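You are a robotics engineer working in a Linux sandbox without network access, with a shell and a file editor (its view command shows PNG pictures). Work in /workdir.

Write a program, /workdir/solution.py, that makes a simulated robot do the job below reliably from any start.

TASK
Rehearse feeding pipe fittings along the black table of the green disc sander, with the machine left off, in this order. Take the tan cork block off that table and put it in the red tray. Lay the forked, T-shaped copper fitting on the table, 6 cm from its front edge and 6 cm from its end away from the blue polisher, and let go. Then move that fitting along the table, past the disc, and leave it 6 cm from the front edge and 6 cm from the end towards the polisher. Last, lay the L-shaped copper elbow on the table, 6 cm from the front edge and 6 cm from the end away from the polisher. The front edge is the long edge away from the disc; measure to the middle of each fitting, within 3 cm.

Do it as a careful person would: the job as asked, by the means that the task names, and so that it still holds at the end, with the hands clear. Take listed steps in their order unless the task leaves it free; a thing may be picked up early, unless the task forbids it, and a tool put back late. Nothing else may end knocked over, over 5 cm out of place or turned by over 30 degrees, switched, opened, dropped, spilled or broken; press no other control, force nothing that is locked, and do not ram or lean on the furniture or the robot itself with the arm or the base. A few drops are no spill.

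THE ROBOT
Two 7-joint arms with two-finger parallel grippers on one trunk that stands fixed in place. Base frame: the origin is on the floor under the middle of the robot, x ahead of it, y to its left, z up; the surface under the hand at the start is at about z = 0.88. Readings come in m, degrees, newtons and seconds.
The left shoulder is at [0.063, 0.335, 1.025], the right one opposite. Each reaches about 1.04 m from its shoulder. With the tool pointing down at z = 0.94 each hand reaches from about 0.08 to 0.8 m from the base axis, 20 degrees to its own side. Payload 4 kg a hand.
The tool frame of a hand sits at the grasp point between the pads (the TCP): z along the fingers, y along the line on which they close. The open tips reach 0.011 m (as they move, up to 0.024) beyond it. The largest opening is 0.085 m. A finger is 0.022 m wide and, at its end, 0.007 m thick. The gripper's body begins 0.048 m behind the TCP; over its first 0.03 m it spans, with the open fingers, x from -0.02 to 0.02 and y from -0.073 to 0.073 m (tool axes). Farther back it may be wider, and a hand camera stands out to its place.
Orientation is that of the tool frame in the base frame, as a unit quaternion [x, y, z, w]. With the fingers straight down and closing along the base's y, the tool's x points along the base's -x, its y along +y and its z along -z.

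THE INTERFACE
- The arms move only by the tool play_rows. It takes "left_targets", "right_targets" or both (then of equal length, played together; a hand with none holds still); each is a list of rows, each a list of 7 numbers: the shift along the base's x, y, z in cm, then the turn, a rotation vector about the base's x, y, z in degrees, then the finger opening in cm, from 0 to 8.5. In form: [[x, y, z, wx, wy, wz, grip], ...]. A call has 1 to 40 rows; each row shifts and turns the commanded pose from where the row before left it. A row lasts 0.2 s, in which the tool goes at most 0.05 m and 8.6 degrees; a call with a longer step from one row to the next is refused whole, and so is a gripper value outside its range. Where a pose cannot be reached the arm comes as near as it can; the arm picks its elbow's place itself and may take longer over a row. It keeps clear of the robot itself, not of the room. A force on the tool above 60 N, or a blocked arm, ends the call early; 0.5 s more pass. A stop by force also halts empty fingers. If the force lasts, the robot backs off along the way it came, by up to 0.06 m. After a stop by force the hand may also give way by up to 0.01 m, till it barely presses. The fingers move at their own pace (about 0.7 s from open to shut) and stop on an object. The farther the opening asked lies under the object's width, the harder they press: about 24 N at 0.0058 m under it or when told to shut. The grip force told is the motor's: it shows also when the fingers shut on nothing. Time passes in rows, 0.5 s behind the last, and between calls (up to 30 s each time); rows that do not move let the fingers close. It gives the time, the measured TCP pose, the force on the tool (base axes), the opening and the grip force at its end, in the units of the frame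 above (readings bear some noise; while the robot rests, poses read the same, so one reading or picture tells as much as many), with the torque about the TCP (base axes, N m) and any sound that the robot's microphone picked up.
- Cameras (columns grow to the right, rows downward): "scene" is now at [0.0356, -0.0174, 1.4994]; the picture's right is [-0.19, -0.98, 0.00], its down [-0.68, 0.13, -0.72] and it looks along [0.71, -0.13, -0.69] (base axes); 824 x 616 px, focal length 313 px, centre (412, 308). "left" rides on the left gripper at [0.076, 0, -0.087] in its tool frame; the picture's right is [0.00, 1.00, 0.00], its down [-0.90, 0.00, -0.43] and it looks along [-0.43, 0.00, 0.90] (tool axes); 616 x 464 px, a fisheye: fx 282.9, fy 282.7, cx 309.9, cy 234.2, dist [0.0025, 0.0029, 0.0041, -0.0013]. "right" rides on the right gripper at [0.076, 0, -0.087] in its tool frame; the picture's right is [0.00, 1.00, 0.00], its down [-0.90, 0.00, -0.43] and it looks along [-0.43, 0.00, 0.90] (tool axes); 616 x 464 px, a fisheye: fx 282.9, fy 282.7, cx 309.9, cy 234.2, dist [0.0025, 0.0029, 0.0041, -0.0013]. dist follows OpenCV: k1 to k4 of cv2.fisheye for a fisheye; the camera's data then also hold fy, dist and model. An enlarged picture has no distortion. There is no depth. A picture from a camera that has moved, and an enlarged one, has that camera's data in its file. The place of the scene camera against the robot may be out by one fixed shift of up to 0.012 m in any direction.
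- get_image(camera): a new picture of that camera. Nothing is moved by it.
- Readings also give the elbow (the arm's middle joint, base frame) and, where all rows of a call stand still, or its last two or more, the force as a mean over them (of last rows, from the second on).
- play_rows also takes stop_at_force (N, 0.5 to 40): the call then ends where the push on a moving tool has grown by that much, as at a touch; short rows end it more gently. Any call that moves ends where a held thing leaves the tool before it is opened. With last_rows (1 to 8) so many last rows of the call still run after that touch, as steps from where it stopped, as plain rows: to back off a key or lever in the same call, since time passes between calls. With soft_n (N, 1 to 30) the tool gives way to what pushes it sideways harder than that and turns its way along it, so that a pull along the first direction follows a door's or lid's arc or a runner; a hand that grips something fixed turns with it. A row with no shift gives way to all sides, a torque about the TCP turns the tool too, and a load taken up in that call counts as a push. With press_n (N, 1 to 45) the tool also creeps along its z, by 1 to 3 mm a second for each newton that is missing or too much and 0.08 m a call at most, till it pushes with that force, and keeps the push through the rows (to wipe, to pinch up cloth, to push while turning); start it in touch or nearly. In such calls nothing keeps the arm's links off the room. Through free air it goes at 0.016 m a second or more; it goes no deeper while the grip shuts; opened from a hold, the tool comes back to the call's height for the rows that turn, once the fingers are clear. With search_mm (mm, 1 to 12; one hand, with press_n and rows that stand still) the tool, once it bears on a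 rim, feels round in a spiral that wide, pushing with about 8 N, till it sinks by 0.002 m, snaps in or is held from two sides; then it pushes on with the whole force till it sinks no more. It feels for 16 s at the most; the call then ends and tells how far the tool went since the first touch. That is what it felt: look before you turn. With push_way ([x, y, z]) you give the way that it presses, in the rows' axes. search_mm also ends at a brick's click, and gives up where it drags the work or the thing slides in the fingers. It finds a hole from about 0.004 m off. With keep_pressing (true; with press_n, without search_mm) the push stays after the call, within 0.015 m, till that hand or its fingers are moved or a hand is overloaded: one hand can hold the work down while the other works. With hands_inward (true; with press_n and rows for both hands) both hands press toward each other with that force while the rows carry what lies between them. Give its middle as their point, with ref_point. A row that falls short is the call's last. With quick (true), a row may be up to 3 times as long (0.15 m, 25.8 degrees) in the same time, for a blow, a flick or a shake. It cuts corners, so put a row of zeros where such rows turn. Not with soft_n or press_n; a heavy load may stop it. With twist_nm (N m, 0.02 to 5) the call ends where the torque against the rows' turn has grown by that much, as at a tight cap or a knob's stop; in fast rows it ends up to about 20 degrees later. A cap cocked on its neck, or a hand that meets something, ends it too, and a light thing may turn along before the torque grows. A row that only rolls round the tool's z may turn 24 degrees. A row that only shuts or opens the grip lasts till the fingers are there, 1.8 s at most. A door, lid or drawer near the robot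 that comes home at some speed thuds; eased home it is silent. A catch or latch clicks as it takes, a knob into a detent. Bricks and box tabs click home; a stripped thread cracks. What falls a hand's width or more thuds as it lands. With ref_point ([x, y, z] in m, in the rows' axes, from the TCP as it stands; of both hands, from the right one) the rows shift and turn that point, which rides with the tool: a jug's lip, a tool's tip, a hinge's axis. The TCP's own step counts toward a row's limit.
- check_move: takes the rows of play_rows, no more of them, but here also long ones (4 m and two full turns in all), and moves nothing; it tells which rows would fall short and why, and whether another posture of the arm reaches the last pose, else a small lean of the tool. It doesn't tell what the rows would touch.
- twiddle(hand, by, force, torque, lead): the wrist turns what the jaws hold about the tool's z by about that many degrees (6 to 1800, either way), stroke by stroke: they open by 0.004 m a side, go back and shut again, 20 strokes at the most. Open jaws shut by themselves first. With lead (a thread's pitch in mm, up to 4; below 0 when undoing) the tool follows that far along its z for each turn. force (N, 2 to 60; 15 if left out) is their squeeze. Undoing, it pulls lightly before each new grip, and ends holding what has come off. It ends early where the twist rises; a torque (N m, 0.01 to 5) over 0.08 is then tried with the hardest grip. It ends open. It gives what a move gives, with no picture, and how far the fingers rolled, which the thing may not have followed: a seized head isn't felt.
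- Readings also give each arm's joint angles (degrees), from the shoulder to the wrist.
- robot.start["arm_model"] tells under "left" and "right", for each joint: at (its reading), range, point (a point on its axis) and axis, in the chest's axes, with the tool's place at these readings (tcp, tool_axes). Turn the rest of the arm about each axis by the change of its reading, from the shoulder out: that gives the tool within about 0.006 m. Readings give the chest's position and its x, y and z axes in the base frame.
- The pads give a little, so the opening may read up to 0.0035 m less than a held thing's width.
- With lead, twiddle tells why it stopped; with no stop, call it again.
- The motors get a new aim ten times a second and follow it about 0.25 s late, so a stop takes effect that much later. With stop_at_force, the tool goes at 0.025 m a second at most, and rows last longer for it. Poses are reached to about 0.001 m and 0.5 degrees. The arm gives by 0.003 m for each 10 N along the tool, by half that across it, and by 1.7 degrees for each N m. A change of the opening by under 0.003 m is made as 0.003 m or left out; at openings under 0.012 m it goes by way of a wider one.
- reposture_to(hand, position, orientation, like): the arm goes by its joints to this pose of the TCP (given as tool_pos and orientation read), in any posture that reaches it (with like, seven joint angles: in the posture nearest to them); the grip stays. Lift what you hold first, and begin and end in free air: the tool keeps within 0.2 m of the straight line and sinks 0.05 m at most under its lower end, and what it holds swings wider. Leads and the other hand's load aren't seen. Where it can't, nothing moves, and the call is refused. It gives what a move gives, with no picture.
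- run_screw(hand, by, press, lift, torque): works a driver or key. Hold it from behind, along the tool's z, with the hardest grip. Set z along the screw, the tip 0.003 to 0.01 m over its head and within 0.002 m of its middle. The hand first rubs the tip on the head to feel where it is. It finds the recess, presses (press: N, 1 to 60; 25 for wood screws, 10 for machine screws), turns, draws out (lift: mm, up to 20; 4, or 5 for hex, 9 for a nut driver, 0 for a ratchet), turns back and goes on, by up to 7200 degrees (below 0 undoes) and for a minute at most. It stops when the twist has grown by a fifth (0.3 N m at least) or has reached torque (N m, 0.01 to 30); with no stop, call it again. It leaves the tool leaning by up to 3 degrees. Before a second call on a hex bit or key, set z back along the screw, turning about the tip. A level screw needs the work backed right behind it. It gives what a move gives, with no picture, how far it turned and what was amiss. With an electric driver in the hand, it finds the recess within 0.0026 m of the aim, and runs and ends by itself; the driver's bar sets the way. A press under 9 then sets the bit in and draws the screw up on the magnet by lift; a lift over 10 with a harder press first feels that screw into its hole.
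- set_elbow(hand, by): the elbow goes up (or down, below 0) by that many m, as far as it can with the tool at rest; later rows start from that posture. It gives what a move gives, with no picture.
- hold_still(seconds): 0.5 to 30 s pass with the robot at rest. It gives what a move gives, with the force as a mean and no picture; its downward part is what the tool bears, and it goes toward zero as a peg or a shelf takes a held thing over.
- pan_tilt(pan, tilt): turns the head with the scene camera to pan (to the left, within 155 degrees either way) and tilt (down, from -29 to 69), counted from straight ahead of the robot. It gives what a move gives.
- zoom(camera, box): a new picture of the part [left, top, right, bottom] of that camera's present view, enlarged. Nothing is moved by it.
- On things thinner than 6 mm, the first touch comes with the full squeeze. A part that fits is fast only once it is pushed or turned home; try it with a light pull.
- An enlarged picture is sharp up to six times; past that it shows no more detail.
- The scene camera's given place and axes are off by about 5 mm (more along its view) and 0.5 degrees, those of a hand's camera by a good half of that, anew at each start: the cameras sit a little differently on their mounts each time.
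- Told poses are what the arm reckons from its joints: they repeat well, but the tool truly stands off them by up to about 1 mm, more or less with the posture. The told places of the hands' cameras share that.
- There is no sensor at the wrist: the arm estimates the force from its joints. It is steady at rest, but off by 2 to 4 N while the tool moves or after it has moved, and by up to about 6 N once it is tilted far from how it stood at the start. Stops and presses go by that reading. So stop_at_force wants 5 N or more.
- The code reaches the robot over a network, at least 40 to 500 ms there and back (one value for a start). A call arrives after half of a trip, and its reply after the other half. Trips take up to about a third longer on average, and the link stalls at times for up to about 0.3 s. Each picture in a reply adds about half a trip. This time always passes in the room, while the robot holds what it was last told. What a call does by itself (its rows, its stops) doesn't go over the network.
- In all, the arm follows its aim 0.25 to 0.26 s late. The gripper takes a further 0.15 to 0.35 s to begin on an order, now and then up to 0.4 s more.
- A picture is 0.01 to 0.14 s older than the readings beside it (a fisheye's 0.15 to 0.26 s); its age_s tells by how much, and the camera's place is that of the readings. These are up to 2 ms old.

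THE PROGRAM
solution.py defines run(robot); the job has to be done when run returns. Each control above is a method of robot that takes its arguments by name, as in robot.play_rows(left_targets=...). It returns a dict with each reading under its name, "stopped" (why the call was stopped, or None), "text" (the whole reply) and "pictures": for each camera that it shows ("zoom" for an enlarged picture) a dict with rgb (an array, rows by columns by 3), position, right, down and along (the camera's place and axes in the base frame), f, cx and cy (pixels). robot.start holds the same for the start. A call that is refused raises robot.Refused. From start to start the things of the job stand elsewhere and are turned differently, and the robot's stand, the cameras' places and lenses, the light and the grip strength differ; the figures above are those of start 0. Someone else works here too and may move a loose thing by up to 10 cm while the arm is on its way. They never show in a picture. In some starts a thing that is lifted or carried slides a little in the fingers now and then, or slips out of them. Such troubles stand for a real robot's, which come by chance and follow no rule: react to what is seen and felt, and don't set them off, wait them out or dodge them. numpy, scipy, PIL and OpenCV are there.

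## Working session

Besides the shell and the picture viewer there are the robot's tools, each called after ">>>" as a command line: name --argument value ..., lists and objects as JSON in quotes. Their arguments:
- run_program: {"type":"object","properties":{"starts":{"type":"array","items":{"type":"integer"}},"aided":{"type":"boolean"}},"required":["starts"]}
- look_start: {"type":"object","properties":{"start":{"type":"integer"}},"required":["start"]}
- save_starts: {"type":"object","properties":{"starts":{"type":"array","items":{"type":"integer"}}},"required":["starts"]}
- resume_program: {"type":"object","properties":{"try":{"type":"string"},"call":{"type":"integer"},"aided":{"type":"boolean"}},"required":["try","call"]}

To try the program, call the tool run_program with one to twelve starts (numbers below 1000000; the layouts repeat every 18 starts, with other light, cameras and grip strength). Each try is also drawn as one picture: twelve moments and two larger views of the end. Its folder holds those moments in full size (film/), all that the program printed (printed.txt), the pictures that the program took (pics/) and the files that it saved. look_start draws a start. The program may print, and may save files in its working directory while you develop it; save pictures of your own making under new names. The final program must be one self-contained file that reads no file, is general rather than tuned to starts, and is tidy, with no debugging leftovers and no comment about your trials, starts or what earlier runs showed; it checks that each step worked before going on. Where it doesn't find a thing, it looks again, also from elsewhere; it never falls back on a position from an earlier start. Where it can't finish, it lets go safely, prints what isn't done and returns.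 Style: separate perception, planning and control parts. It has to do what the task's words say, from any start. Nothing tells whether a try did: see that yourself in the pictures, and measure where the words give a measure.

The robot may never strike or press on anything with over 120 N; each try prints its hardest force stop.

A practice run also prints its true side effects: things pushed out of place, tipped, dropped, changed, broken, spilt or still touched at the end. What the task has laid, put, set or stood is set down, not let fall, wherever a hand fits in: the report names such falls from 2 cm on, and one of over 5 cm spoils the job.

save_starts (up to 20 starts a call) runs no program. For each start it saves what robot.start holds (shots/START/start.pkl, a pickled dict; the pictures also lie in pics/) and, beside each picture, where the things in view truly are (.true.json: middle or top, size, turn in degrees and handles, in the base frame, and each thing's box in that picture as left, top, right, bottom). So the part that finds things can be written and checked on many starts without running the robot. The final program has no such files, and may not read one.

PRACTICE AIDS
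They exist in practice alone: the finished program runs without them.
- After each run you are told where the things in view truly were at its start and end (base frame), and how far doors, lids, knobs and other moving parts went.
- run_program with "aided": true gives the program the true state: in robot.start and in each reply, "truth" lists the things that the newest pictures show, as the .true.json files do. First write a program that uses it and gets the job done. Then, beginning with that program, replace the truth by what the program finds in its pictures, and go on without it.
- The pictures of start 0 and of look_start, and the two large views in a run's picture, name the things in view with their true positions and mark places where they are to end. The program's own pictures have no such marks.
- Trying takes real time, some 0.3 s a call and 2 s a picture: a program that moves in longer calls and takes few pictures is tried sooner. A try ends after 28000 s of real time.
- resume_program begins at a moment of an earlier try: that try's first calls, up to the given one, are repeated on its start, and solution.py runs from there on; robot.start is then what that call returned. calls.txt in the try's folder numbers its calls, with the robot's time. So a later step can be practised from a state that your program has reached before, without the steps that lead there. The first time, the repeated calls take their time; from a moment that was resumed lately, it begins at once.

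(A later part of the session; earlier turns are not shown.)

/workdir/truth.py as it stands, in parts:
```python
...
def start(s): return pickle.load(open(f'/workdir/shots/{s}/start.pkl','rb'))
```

View /tmp/a.png

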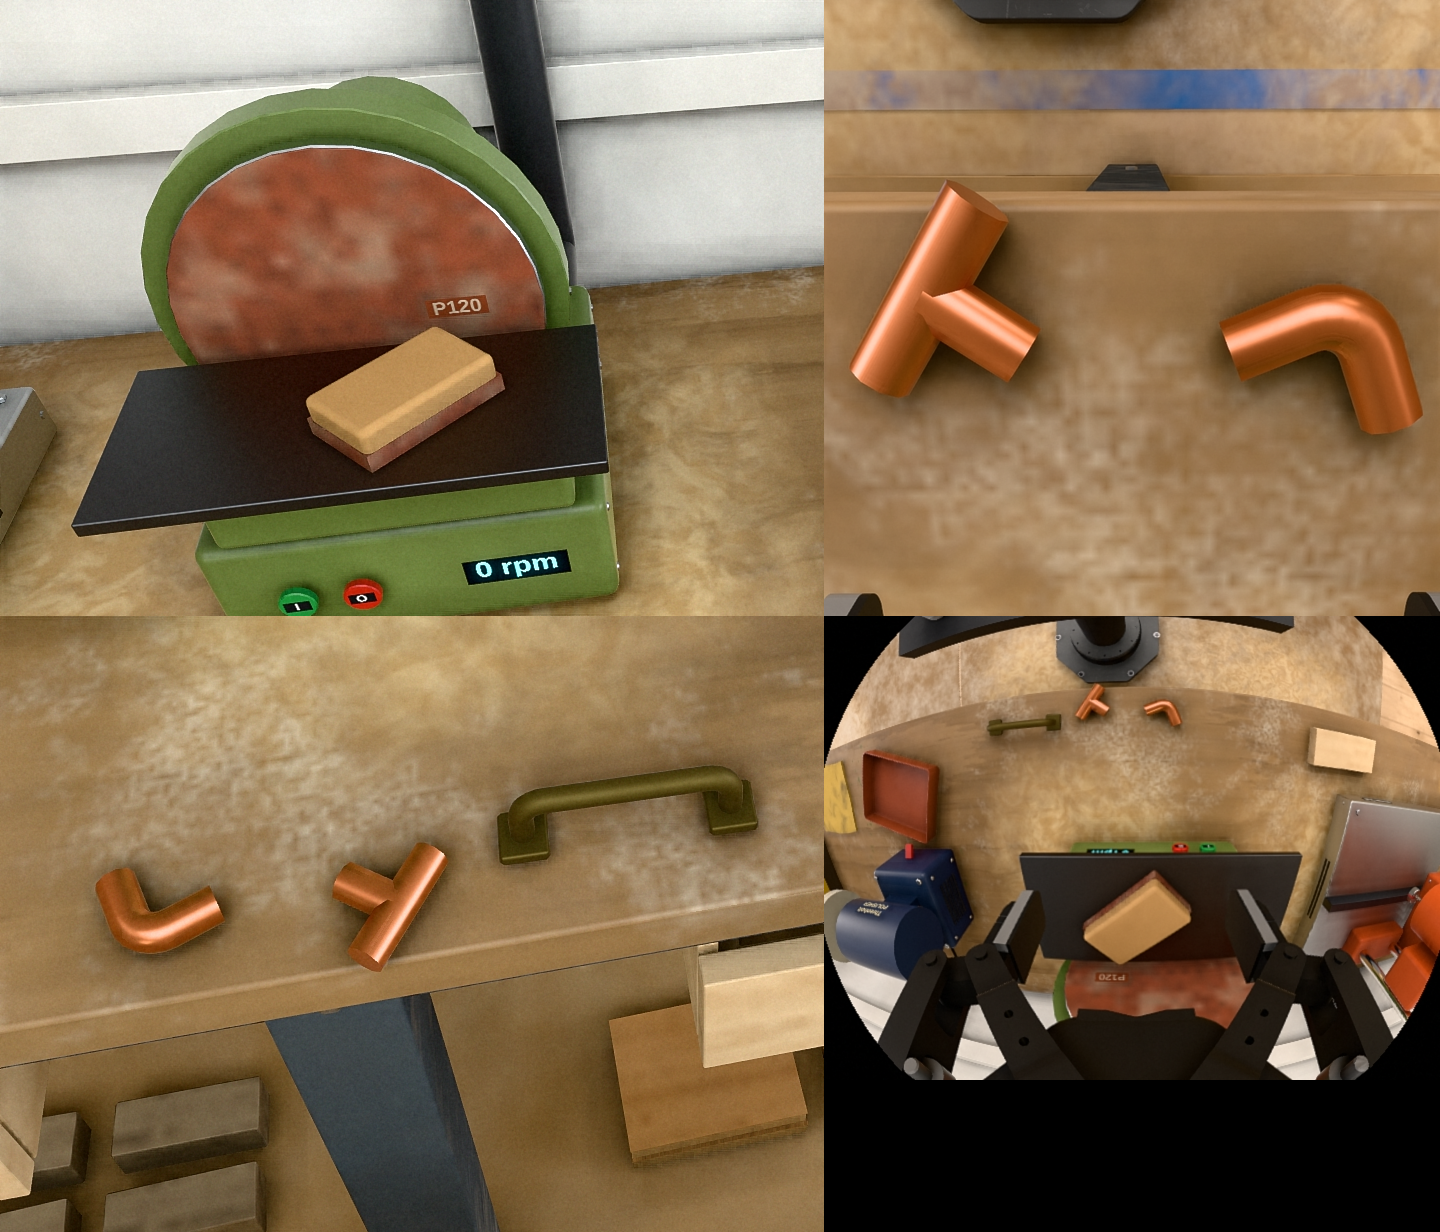

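```bash
cd /workdir; cat > camlib.py <<'E'
import numpy as np, cv2, json
class Cam:
    def __init__(s,p):
        s.rgb=p.get('rgb'); s.o=np.array(p['position'],float); s.R=np.array([p['right'],p['down'],p['along']],float)
        s.f=np.array([p['f'],p.get('fy',p['f'])]); s.c=np.array([p['cx'],p['cy']]); s.k=np.array(p['dist']) if p.get('model')=='fisheye' else None
    def project(s,P):
        q=(np.asarray(P,float)-s.o)@s.R.T
        if s.k is None: return q[...,:2]/q[...,2:]*s.f+s.c
        r=np.hypot(q[...,0],q[...,1])+1e-12; t=np.arctan2(r,q[...,2]); t2=t*t
        d=t*(1+t2*(s.k[0]+t2*(s.k[1]+t2*(s.k[2]+t2*s.k[3]))))
        return q[...,:2]*(d/r)[...,None]*s.f+s.c
    def ray(s,uv):
        m=(np.asarray(uv,float)-s.c)/s.f
        if s.k is None: q=np.append(m,1)
        else:
            d=np.linalg.norm(m); t=d
            for _ in range(20):
                t2=t*t; t=d/(1+t2*(s.k[0]+t2*(s.k[1]+t2*(s.k[2]+t2*s.k[3]))))
            q=np.append(m/d*np.sin(t),np.cos(t))
        q=q@s.R; return q/np.linalg.norm(q)
    def hit(s,uv,axis,val):
        r=s.ray(uv); return s.o+r*(val-s.o[axis])/r[axis]
    def ortho(s,x0,x1,y0,y1,z,res):
        X,Y=np.meshgrid(np.arange(x1,x0,-res),np.arange(y1,y0,-res),indexing='ij')
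        uv=s.project(np.stack([X,Y,np.full_like(X,z)],-1)).astype(np.float32)
        return cv2.remap(s.rgb,uv[...,0],uv[...,1],cv2.INTER_LINEAR)
def load(path):
    p=json.load(open(path+'.json')); p['rgb']=cv2.imread(path+'.png')[...,::-1].copy(); return Cam(p)
def tri(pairs):
    A=np.zeros((3,3));b=np.zeros(3)
    for o,r in pairs:
        M=np.eye(3)-np.outer(r,r);A+=M;b+=M@o
    return np.linalg.solve(A,b)
E
python3 -c "
from camlib import *
np.set_printoptions(precision=4,suppress=True)
P='runs/002_start0/pics/'
c=load(P+'023_zoom')
for n,uv in dict(fl=(73,526),fr=(607,462),br=(595,325),bl=(139,372)).items(): print(n,c.hit(uv,2,1.08))
for n,uv in dict(discL=(167,270),discR=(545,310),discT=(320,147),guardL=(142,260),guardT=(315,108),guardR=(569,290)).items(): print(n,c.hit(uv,0,0.692))
for n,uv in dict(baseTL=(196,560),baseTR=(612,500),baseBR=(620,592),btn=(298,603),btn2=(363,596),tabund=(75,535)).items(): print(n,c.hit(uv,0,0.603),c.hit(uv,0,0.545))
h=load(P+'007_zoom')
def local(c,cen,yaw,z,half=0.05,res=0.0002):
    u=np.arange(-half,half,res); V,U=np.meshgrid(-u,u,indexing='ij'); a=np.radians(yaw)
    X=cen[0]+U*np.cos(a)-V*np.sin(a);Y=cen[1]+U*np.sin(a)+V*np.cos(a)
    uv=c.project(np.stack([X,Y,np.full_like(X,z)],-1)).astype(np.float32)
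    im=cv2.remap(c.rgb,uv[...,0],uv[...,1],cv2.INTER_LINEAR)
    for i in range(0,500,50): im[i,::3]=255*(i==250); im[::3,i]=255*(i==250)
    return im
s=load(P+'024_zoom')
W=np.vstack([np.hstack([local(k,(0.388,0.061),-34,0.889),local(k,(0.399,0.161),-157,0.889)]) for k in (h,s)])
cv2.imwrite('/tmp/a.png',W[...,::-1])
"
```

```text
fl [0.5211 0.2968 1.08  ]
fr [0.5197 0.0036 1.08  ]
br [0.6627 0.003  1.08  ]
bl [0.6641 0.2956 1.08  ]
discL [0.692  0.2634 1.1351]
discR [0.692  0.0365 1.0771]
discT [0.692  0.1491 1.2068]
guardL [0.692  0.2749 1.1436]
guardT [0.692  0.145  1.2305]
guardR [0.692  0.0178 1.0911]
baseTL [0.603  0.2907 0.9655] [0.545  0.2592 1.0201]
baseTR [0.603  0.0081 0.9718] [0.545  0.0055 1.0257]
baseBR [0.603  0.0134 0.8742] [0.545  0.0103 0.9381]
btn [0.603  0.2412 0.9102] [0.545  0.2148 0.9705]
btn2 [0.603  0.1964 0.9084] [0.545  0.1745 0.9688]
tabund [0.603  0.3519 1.0014] [0.545  0.3142 1.0523]
```

View /tmp/a.png

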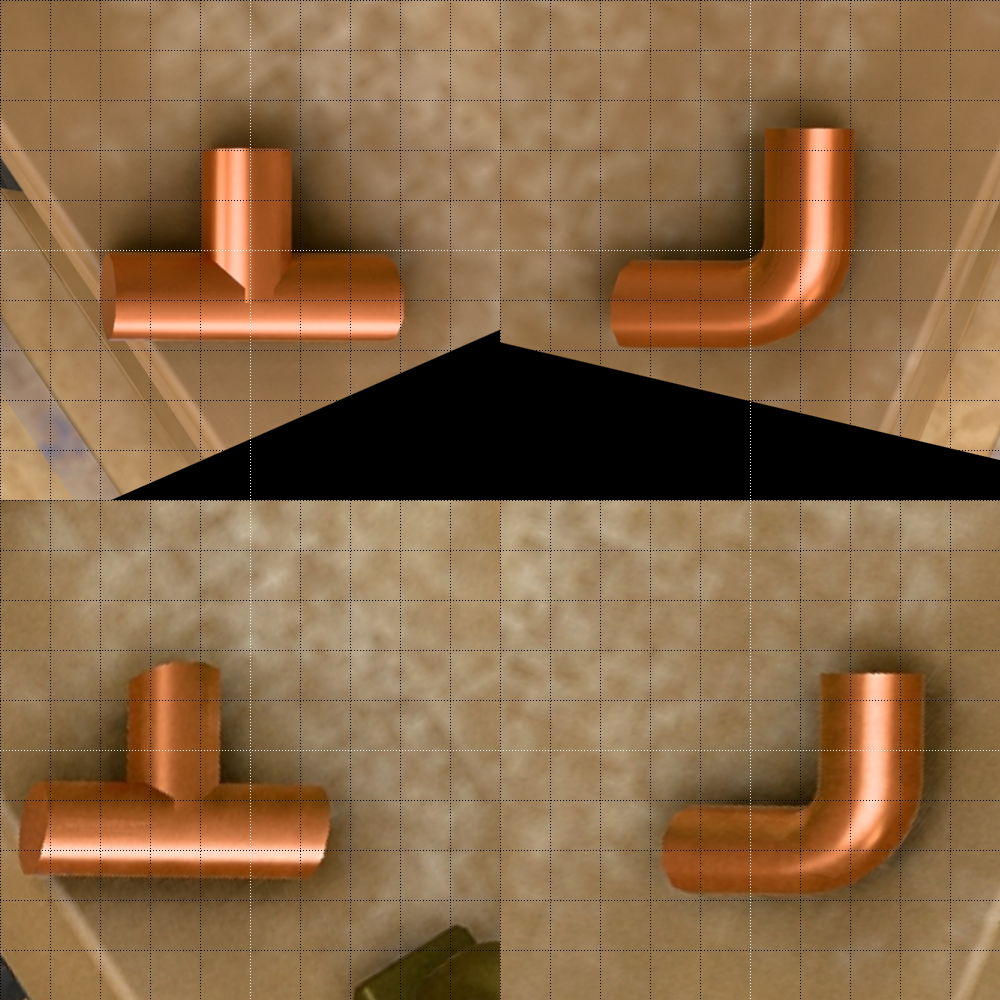

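```bash
cd /workdir; cat > solution.py <<'E'
import numpy as np, pickle, time
from scipy.spatial.transform import Rotation as Rot
D=Rot.from_quat([0,1,0,0])
def ori(spin,lean): return Rot.from_rotvec([lean[0],lean[1],0],degrees=True)*Rot.from_euler('z',spin,degrees=True)*D
def run(robot):
    st=robot.start; log=[]
    cur={h:np.array([*st[h+'_tool_pos'],0,0,0.]) for h in ('left','right')}
    def go(h,q,g=8.5,**k):
        nonlocal st
        q=np.array(q,float); a=cur[h]; d=q-a
        n=max(3,int(np.ceil(max(np.linalg.norm(d[:3])/.04,(abs(d[3])+np.linalg.norm(d[4:]))/8))))
        P=[a+d*i/n for i in range(n+1)]
        r=[[*map(float,(v[:3]-u[:3])*100),*map(float,(ori(v[3],v[4:])*ori(u[3],u[4:]).inv()).as_rotvec(degrees=True)),g] for u,v in zip(P,P[1:])]
        c=robot.check_move(**{h+'_targets':r}); print('CHECK',c['text'])
        st=robot.play_rows(**{h+'_targets':r},**k); print('MOVE',h,q,st['stopped'],st[h+'_tool_pos'],st[h+'_joint angles'],st[h+'_elbow'],st[h+'_width']); log.append(st); cur[h]=q
    def pic(c,box=None):
        r=robot.zoom(camera=c,box=box) if box else robot.get_image(camera=c)
        log.append(r)
    go('left',[0.27,0.42,1.25,30,0,0])
    go('right',[0.42,-0.12,1.2,-150,0,-20]); 
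    go('right',[0.66,-0.12,1.2,-180,0,-30]); pic('right')
    go('right',[0.60,-0.12,1.02,-180,0,-30]); pic('right')
    go('right',[0.42,-0.12,1.15,-150,0,-20]); pic('right')
    go('right',[0.42,-0.05,1.12,-90,0,-35]); pic('scene'); pic('scene',[300,100,600,400])
    go('right',[0.42,-0.05,1.12,-180,0,-35]); pic('scene',[250,100,550,400])
    go('right',[0.42,-0.05,1.12,-180,0,-35],g=4); pic('scene',[250,100,550,400]);pic('right')
    go('right',[0.25,-0.5,1.2,-180,0,0]);
    go('left',[0.4,0.35,1.2,180,0,-20]); pic('left')
    go('left',[0.62,0.40,1.2,180,0,-25]); pic('left')
    go('left',[0.4,0.35,1.2,180,0,-20]); 
    go('left',[0.25,0.45,1.2,180,0,0]); pic('left')
    r=robot.pan_tilt(pan=40,tilt=35); print(r['text'][-200:],list(r['pictures'])); pic('scene')
    go('left',[0.35,0.1,1.1,140,0,0]); pic('scene')
    pickle.dump(log,open('log.pkl','wb'))
E
```

```text
(no output)
```

>>> run_program --starts '[0]' --aided true

```text
start 0: the program ran to its end; ended at 55 s after 42 calls; force stops 0; side effects: none; picture: runs/003_start0/film.png
truly, at the start (base frame, m): cork sanding block middle [0.611, 0.119, 1.094], turned 132.0 degrees; red knob tray middle [0.497, -0.351, 0.897], turned -109.0 degrees; copper tee middle [0.388, 0.061, 0.889], turned -34.0 degrees; sander table top [0.61, 0.15, 1.08], turned -90.0 degrees; copper elbow middle [0.399, 0.161, 0.889], turned -157.0 degrees; dull salvaged pull middle [0.409, -0.056, 0.9], turned -92.0 degrees; sanding disc middle [0.701, 0.15, 1.1], turned to 0.0 degrees (shut 0.0, open 360.0); disc sander stop button middle [0.603, 0.188, 0.93], slid to -0.0 (shut 0.0, open 0.003); disc sander start button middle [0.603, 0.232, 0.93], slid to -0.0 (shut 0.0, open 0.003)
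truly, at the end (base frame, m): cork sanding block middle [0.611, 0.119, 1.094], turned 132.0 degrees; red knob tray middle [0.497, -0.351, 0.897], turned -109.0 degrees; copper tee middle [0.388, 0.061, 0.889], turned -34.0 degrees; sander table top [0.61, 0.15, 1.08], turned -90.0 degrees; copper elbow middle [0.399, 0.161, 0.889], turned -157.0 degrees; dull salvaged pull middle [0.409, -0.056, 0.9], turned -92.0 degrees; disc sander stop button middle [0.603, 0.188, 0.93], slid to -0.0 (shut 0.0, open 0.003); disc sander start button middle [0.603, 0.232, 0.93], slid to -0.0 (shut 0.0, open 0.003); sanding disc middle [0.701, 0.15, 1.1], turned to 0.0 degrees (shut 0.0, open 360.0); tan tack cloth middle [0.482, -0.647, 0.883], its own corners [[0.389, -0.736, 0.883], [0.566, -0.741, 0.883], [0.573, -0.564, 0.883], [0.396, -0.559, 0.884]], 100% lying open
truly, parts that move: sanding disc turns from 0 (shut) to 360 (open) degrees: 0 at the start, 0 to 0 on the way, 0 at the end; disc sander stop button slides from 0 (shut) to 3 (open) mm: -0 at the start, -0 to -0 on the way, -0 at the end; disc sander start button slides from 0 (shut) to 3 (open) mm: -0 at the start, -0 to -0 on the way, -0 at the end; polisher switch turns from -25 (shut) to 25 (open) degrees: -25 at the start, -25 to -25 on the way, -25 at the end; polishing mop turns from 0 (shut) to 360 (open) degrees: 0 at the start, 0 to 0 on the way, 0 at the end; clamps drawer slides from 0 (shut) to 306 (open) mm: 0 at the start, 0 to 0 on the way, 0 at the end; hinge borer head slides from 0 (shut) to 60 (open) mm: -0 at the start, -0 to -0 on the way, -0 at the end; hinge borer cup bit turns from 0 (shut) to 360 (open) degrees: 0 at the start, 0 to 0 on the way, 0 at the end
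1.8e+02  0.0e+00 -3.0e+01] None [0.6614, -0.1204, 1.1998] [30.0, 26.3, 10.0, 51.7, 6.7, 74.6, -22.3] [0.225, -0.241, 1.402] 0.0852
CHECK every row is in reach
MOVE right [ 6.00e-01 -1.20e-01  1.02e+00 -1.80e+02  0.00e+00 -3.00e+01] None [0.6002, -0.1201, 1.0202] [36.7, 21.1, 11.6, 93.5, 14.2, 39.4, -35.7] [0.186, -0.2431, 1.4172] 0.0852
CHECK every row is in reach
MOVE right [ 4.20e-01 -1.20e-01  1.15e+00 -1.50e+02  0.00e+00 -2.00e+01] None [0.4202, -0.1204, 1.1508] [40.9, 1.9, 1.5, 88.8, 13.2, 73.8, -11.4] [0.074, -0.3249, 1.445] 0.0852
CHECK every row is in reach
MOVE right [ 4.20e-01 -5.00e-02  1.12e+00 -9.00e+01  0.00e+00 -3.50e+01] None [0.4206, -0.0508, 1.12] [48.6, 4.0, -8.4, 99.0, 34.0, 60.7, 20.6] [0.0829, -0.3118, 1.445] 0.0852
CHECK every row is in reach
MOVE right [ 4.20e-01 -5.00e-02  1.12e+00 -1.80e+02  0.00e+00 -3.50e+01] None [0.421, -0.0506, 1.1203] [51.4, 4.0, -5.4, 99.0, 33.8, 60.7, -69.3] [0.082, -0.3109, 1.4448] 0.0852
CHECK every row is in reach
MOVE right [ 4.20e-01 -5.00e-02  1.12e+00 -1.80e+02  0.00e+00 -3.50e+01] None [0.421, -0.0508, 1.12] [51.4, 3.9, -5.4, 99.1, 33.8, 60.6, -69.4] [0.082, -0.3109, 1.4448] 0.0405
CHECK every row is in reach
MOVE right [   0.25   -0.5     1.2  -180.      0.      0.  ] None [0.2496, -0.5003, 1.2005] [49.4, -25.0, 53.1, 86.0, 20.7, 108.3, 7.9] [-0.047, -0.4669, 1.4078] 0.0852
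CHECK every row is in reach
MOVE left [  0.4    0.35   1.2  180.     0.   -20.  ] None [0.3996, 0.3494, 1.1999] [-10.2, -10.3, -4.1, 90.7, -2.5, 79.6, 6.0] [-0.0148, 0.322, 1.4392] 0.0852
CHECK every row is in reach
MOVE left [  0.62   0.4    1.2  180.     0.   -25.  ] None [0.6202, 0.3992, 1.1992] [-10.2, 17.5, -1.6, 62.7, -3.1, 75.3, 9.0] [0.1831, 0.358, 1.4259] 0.0852
CHECK every row is in reach
MOVE left [  0.4    0.35   1.2  180.     0.   -20.  ] None [0.3993, 0.3497, 1.1994] [-9.4, -10.4, -3.2, 91.0, -2.7, 79.3, 6.0] [-0.0168, 0.3232, 1.439] 0.0852
CHECK every row is in reach
MOVE left [  0.25   0.45   1.2  180.     0.     0.  ] None [0.2508, 0.45, 1.1995] [-14.8, -11.9, 12.4, 88.4, 2.8, 103.1, 27.7] [-0.0242, 0.3139, 1.4371] 0.0852
 53.1, 86.0, 20.8, 108.2, 7.9]
right_elbow: [-0.046, -0.466, 1.4091]
chest position: [-0.0, 0.0001, 1.0249]
chest axes: [[1.0, 0.0, 0.0], [0.0, 1.0, 0.0], [0.0, 0.0, 1.0]]
head pan, tilt: [39.9, 35.0] []
CHECK every row is in reach
MOVE left [3.5e-01 1.0e-01 1.1e+00 1.4e+02 0.0e+00 0.0e+00] None [0.3503, 0.0985, 1.0994] [15.1, 9.7, -28.2, 87.2, 4.6, 84.3, -3.2] [0.1271, 0.3179, 1.4398] 0.0852
```

```bash
cd /workdir; ls runs/003_start0/pics/*.png; grep -a -E "CHECK" runs/003_start0/printed.txt | sort | uniq -c; python3 -c "
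from PIL import Image
import glob
F=sorted(glob.glob('runs/003_start0/pics/*.png'))[3:]
H=[f for f in F if 'left' in f or 'right' in f]
W=Image.new('RGB',(616*3,464*2))
for i,f in enumerate([H[0],H[1],H[2],H[4],H[5],H[6]]): W.paste(Image.open(f),(616*(i%3),464*(i//3))); print(f)
W.save('/tmp/a.png')"
```

```text
runs/003_start0/pics/000_left.png
runs/003_start0/pics/000_right.png
runs/003_start0/pics/000_scene.png
runs/003_start0/pics/008_right.png
runs/003_start0/pics/012_right.png
runs/003_start0/pics/015_right.png
runs/003_start0/pics/019_scene.png
runs/003_start0/pics/020_zoom.png
runs/003_start0/pics/023_zoom.png
runs/003_start0/pics/027_zoom.png
runs/003_start0/pics/028_right.png
runs/003_start0/pics/035_left.png
runs/003_start0/pics/038_left.png
runs/003_start0/pics/044_left.png
runs/003_start0/pics/047_scene.png
runs/003_start0/pics/050_scene.png
     14 CHECK every row is in reach
runs/003_start0/pics/008_right.png
runs/003_start0/pics/012_right.png
runs/003_start0/pics/015_right.png
runs/003_start0/pics/035_left.png
runs/003_start0/pics/038_left.png
runs/003_start0/pics/044_left.png
```

View /tmp/a.png

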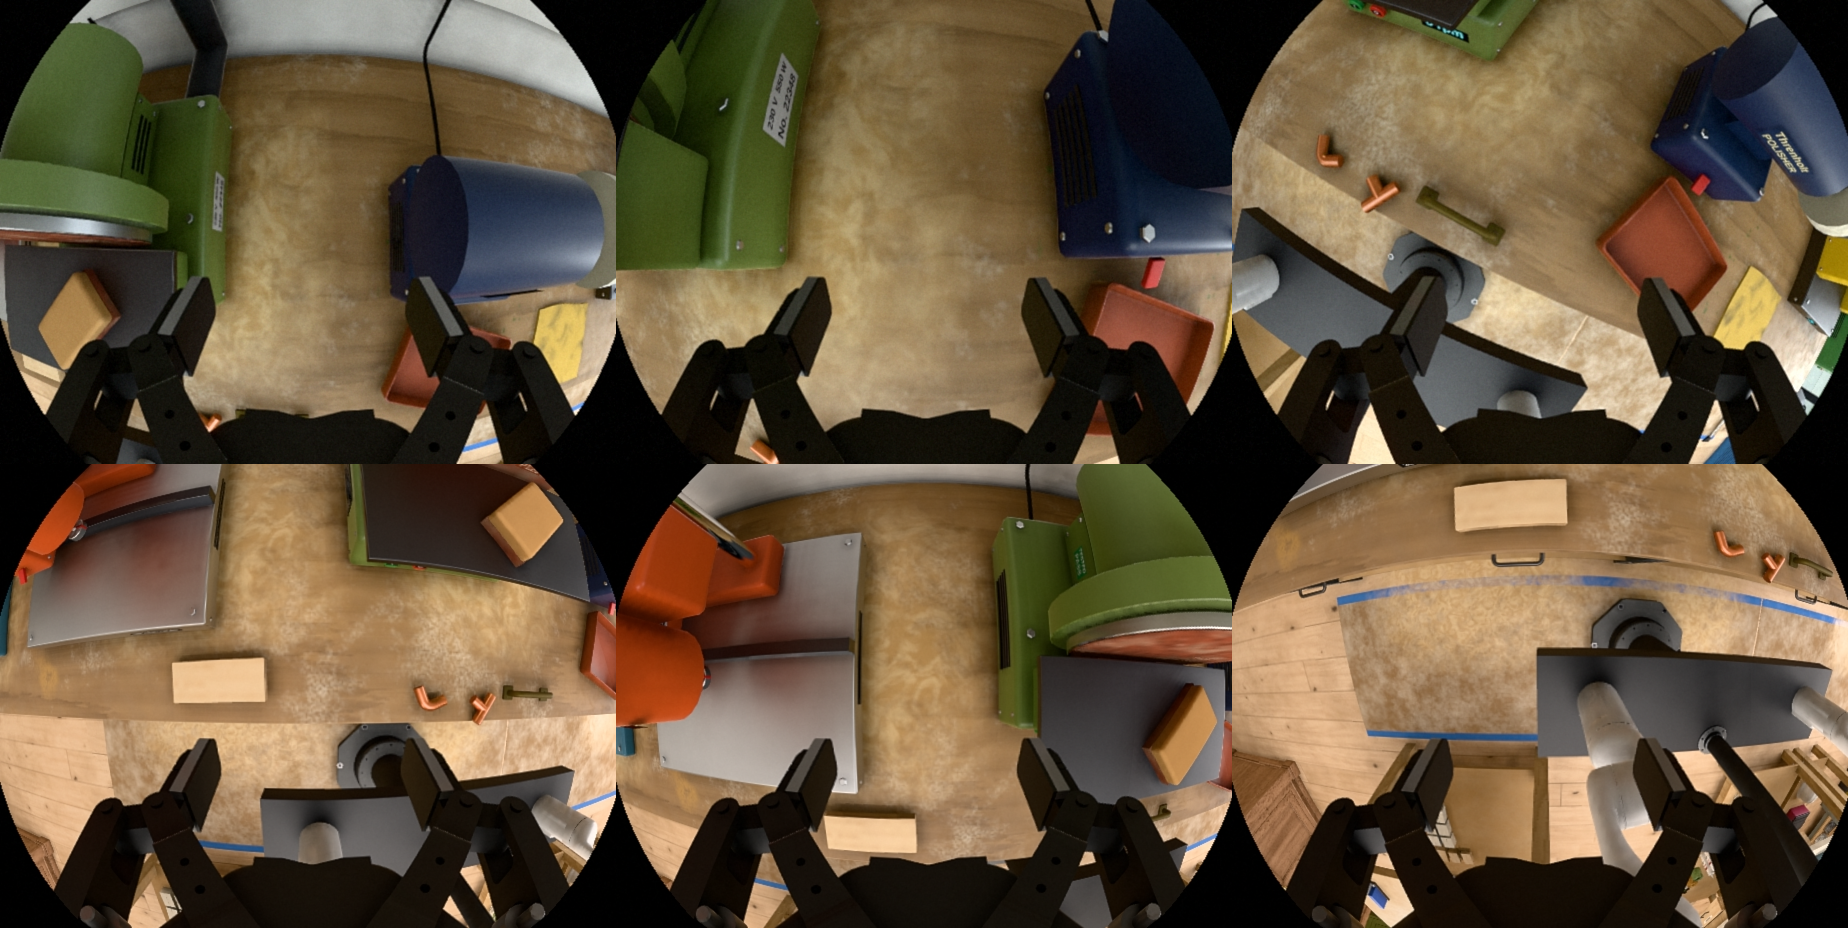

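```bash
cd /workdir; python3 -c "
from PIL import Image
P='runs/003_start0/pics/'
ims=[Image.open(P+n+'.png') for n in ['020_zoom','023_zoom','027_zoom','047_scene','050_scene']]
print([i.size for i in ims])
W=Image.new('RGB',(616*3,616*2))
for i in range(3): W.paste(ims[i],(616*i,0))
W.paste(ims[3],(0,616));W.paste(ims[4],(824,616))
W.save('/tmp/a.png')"
```

```text
[(824, 616), (824, 616), (824, 616), (824, 616), (824, 616)]
```

View /tmp/a.png

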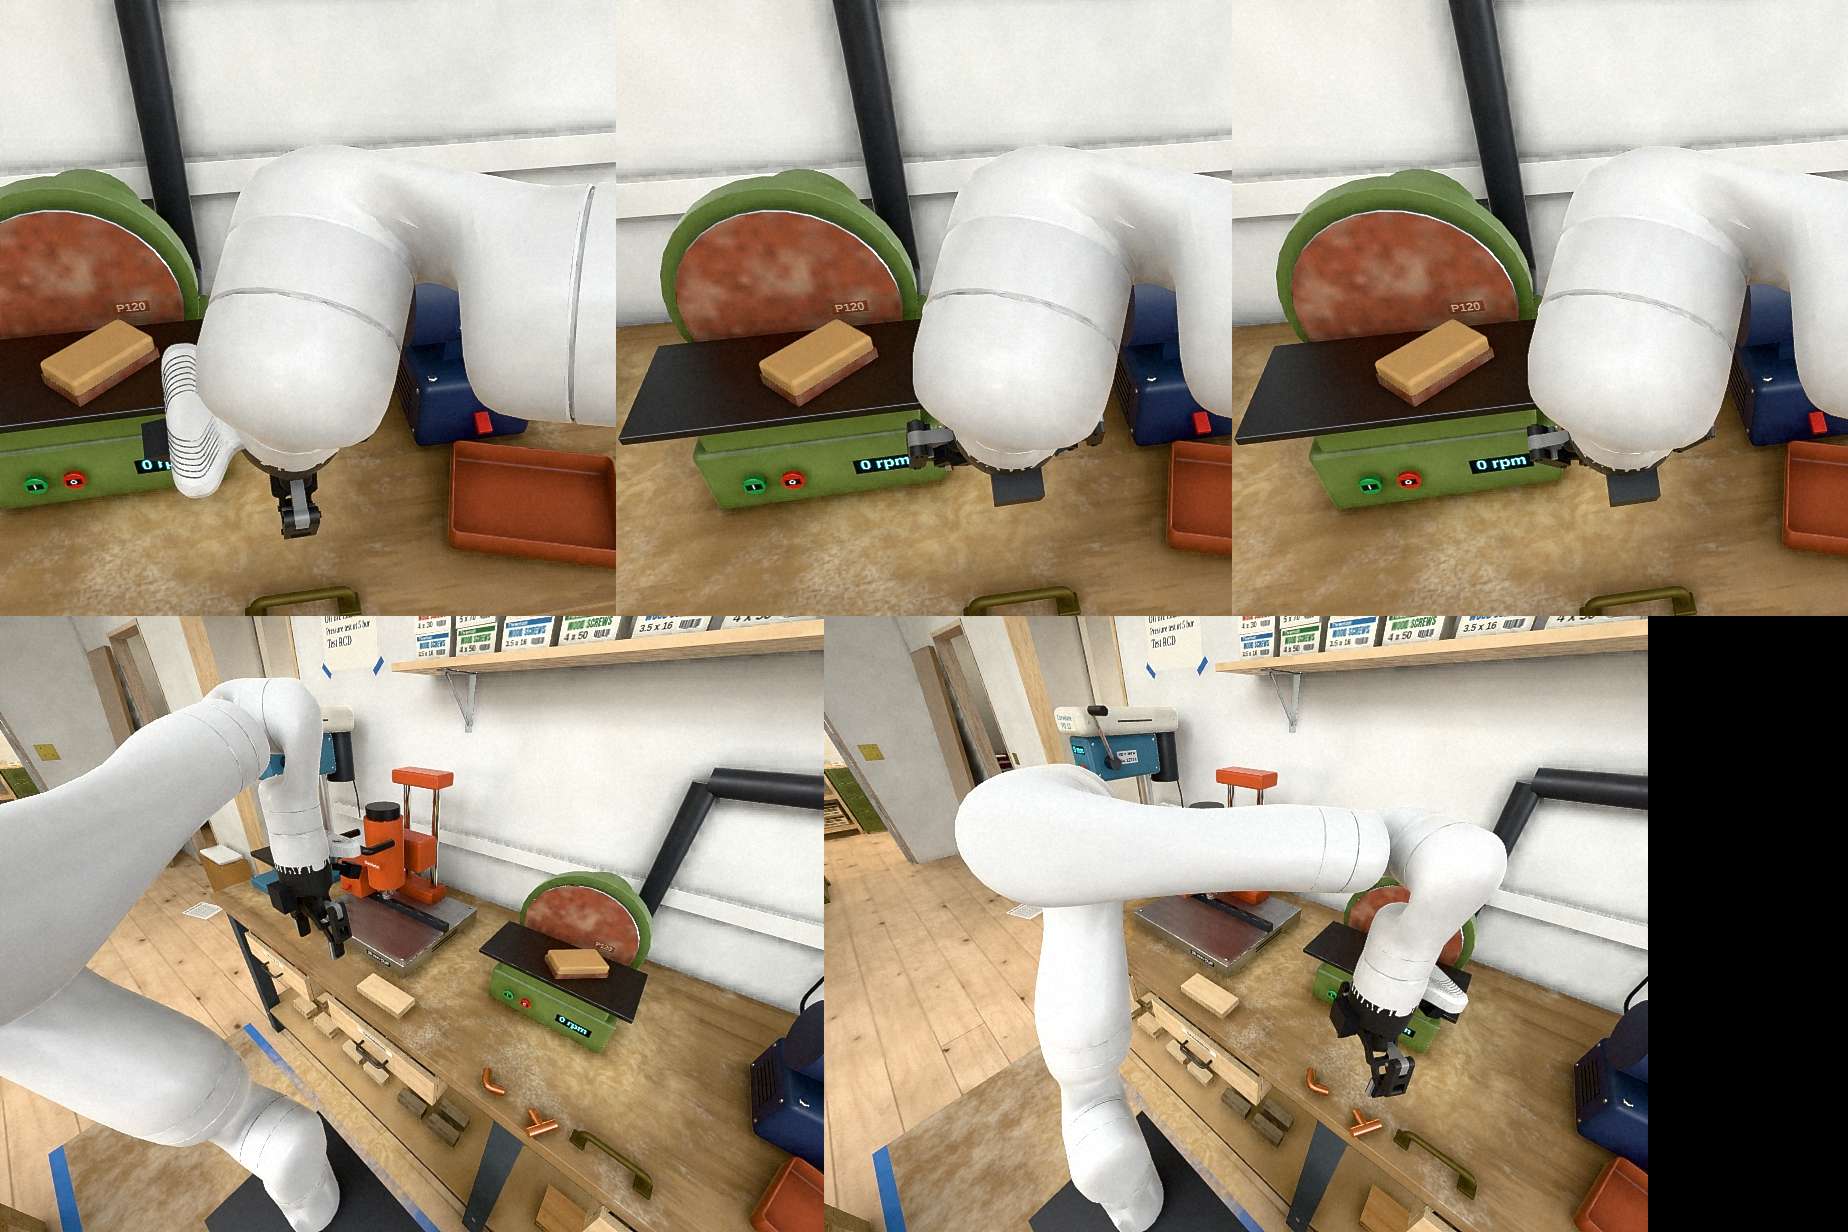

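```bash
cd /workdir; cat > wire.py <<'E'
from camlib import *
import pickle, itertools
from scipy.spatial.transform import Rotation as Rot
np.set_printoptions(precision=3,suppress=True)
def box(im,c,lo,hi,T=None,col=(255,0,255),sc=1,off=(0,0)):
    C=np.array(list(itertools.product(*zip(lo,hi))))
    for i,j in itertools.combinations(range(8),2):
        if bin(i^j).count('1')==1:
            P=np.linspace(C[i],C[j],12)
            if T: P=T(P)
            uv=(c.project(P)-off)*sc
            if np.abs(uv).max()<5000: cv2.polylines(im,[uv.round().astype(np.int32)],False,col,1,cv2.LINE_AA)
HAND=[((-.011,.0425,-.026),(.011,.051,.011)),((-.011,-.051,-.026),(.011,-.0425,.011)),((-.02,-.073,-.1),(.02,.073,-.033)),((.062,-.016,-.125),(.105,.016,-.08)),((.03,-.046,-.175),(.075,.046,-.14)),((-.06,-.018,-.135),(-.03,.018,-.105))]
def handview(p,st,h,size=.16,shift=(0,0,0)):
    c=Cam(p); c.o=c.o+shift
    R=Rot.from_quat(st[h+'_orientation']); o=np.array(st[h+'_tool_pos']); T=lambda P:R.apply(P)+o
    m=c.project(T(np.array([0.02,0,-.09]))); r=size*c.f[0]/np.linalg.norm(o-c.o); sc=300/r; off=m-r
    im=cv2.warpAffine(c.rgb,np.array([[sc,0,-off[0]*sc],[0,sc,-off[1]*sc]]),(600,600))
    im=(255*(im/255)**.6).astype(np.uint8)
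    for lo,hi in HAND: box(im,c,lo,hi,T,sc=sc,off=off)
    return im
if __name__=='__main__':
    from truth import *
    L=pickle.load(open('runs/003_start0/log.pkl','rb')); pics=[];st=None
    for r in L:
        if 'left_tool_pos' in r: st=r
        elif r['pictures']: pics.append((st,list(r['pictures'].values())[0]))
    sh=np.array([.012,0,.006])
    V=[handview(pics[4][1],pics[4][0],'right',shift=sh),handview(pics[-2][1],pics[-2][0],'left',shift=sh),handview(pics[-1][1],pics[-1][0],'left',shift=sh)]
    for s,h in ((2,'left'),(10,'left'),(3,'right')):
        d=start(s); V.append(handview(d['pictures']['scene'],d,h))
    cv2.imwrite('/tmp/a.png',np.vstack([np.hstack(V[:3]),np.hstack(V[3:])])[...,::-1])
E
python3 wire.py
```

```text
(no output)
```

View /tmp/a.png

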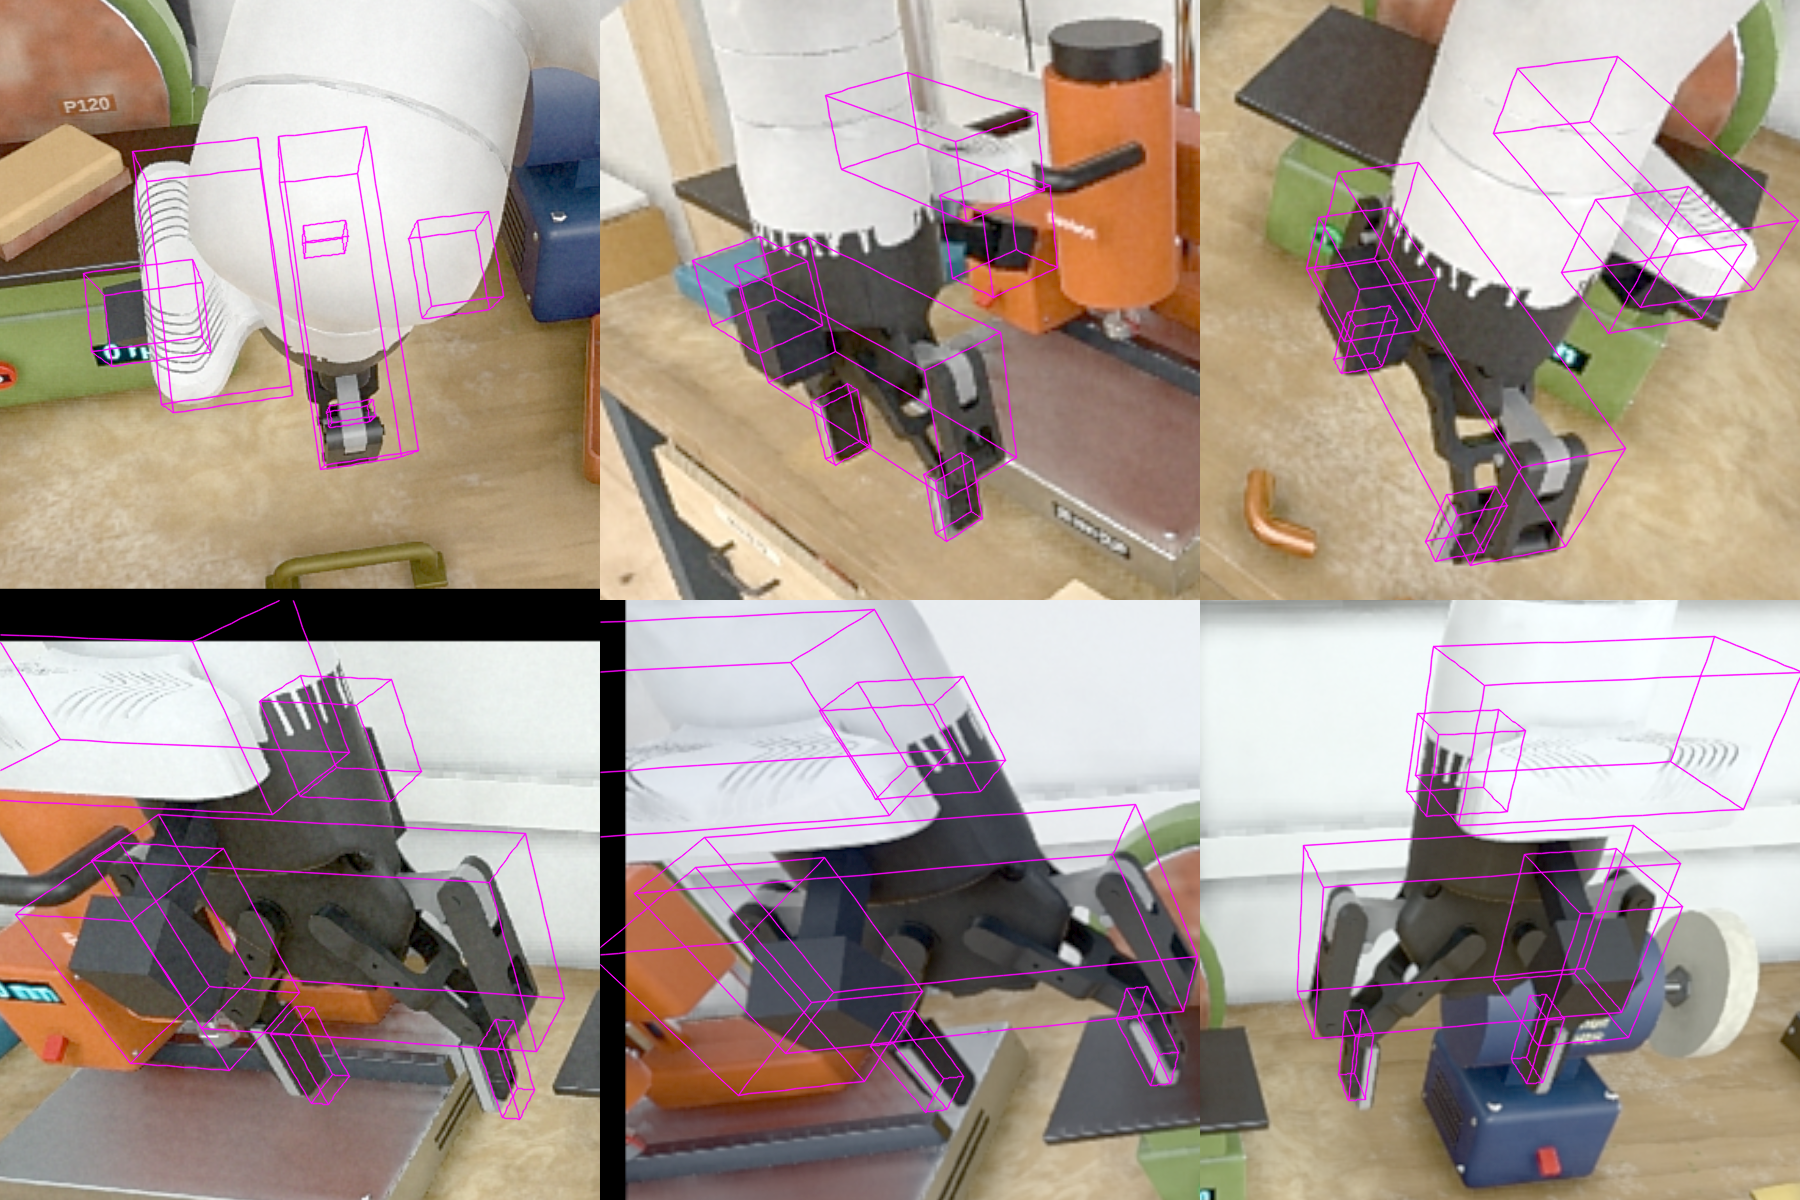

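```bash
cd /workdir; cat > wire2.py <<'E'
from wire import *
M=[((-.07,-.145,1.07),(.07,.145,1.08)),((-.005,-.13,.88),(.37,.13,.965)),((.0,-.11,.965),(.07,.11,1.07)),((.08,-.115,.985),(.1,.115,1.215)),((.1,-.133,.967),(.13,.133,1.233)),
((0,-.54,.88),(.2,-.40,.98)),((.03,-.58,1.0),(.17,-.38,1.14)),
((-.08,.365,.88),(.32,.77,.93)),((-.06,.44,1.0),(.2,.70,1.32))]
T=lambda P:P+[.61,.15,0]
P='runs/003_start0/pics/'
V=[]
for n in ['008_right','012_right','038_left','035_left']:
    c=load(P+n); im=(255*(c.rgb/255)**.7).astype(np.uint8)
    for lo,hi in M: box(im,c,lo,hi,T)
    V.append(im)
c=load(P+'047_scene'); c.o+=[.012,0,.006]; im=cv2.resize(c.rgb[150:460,300:710],None,fx=1.5,fy=1.5)[:464,:615]
im=np.pad(im,((0,0),(0,1),(0,0)))
for lo,hi in M: box(im,c,lo,hi,T,sc=1.5,off=(300,150))
V.append(im)
c=load('shots/11/pics/000_scene'); im=cv2.resize(c.rgb[0:310,0:411],None,fx=1.5,fy=1.5)[:464,:616]
for lo,hi in M: box(im,c,lo,hi,lambda P:P+[.51,.1,0],sc=1.5)
V.append(im)
cv2.imwrite('/tmp/a.png',np.vstack([np.hstack(V[:3]),np.hstack(V[3:])])[...,::-1])
c=load(P+'008_right'); print(c.o, c.hit((75,246),1,.15),c.hit((130,243),1,.05))
E
python3 wire2.py
```

```text
[ 0.684 -0.121  1.313] [0.69  0.15  1.063] [0.694 0.05  1.081]
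```

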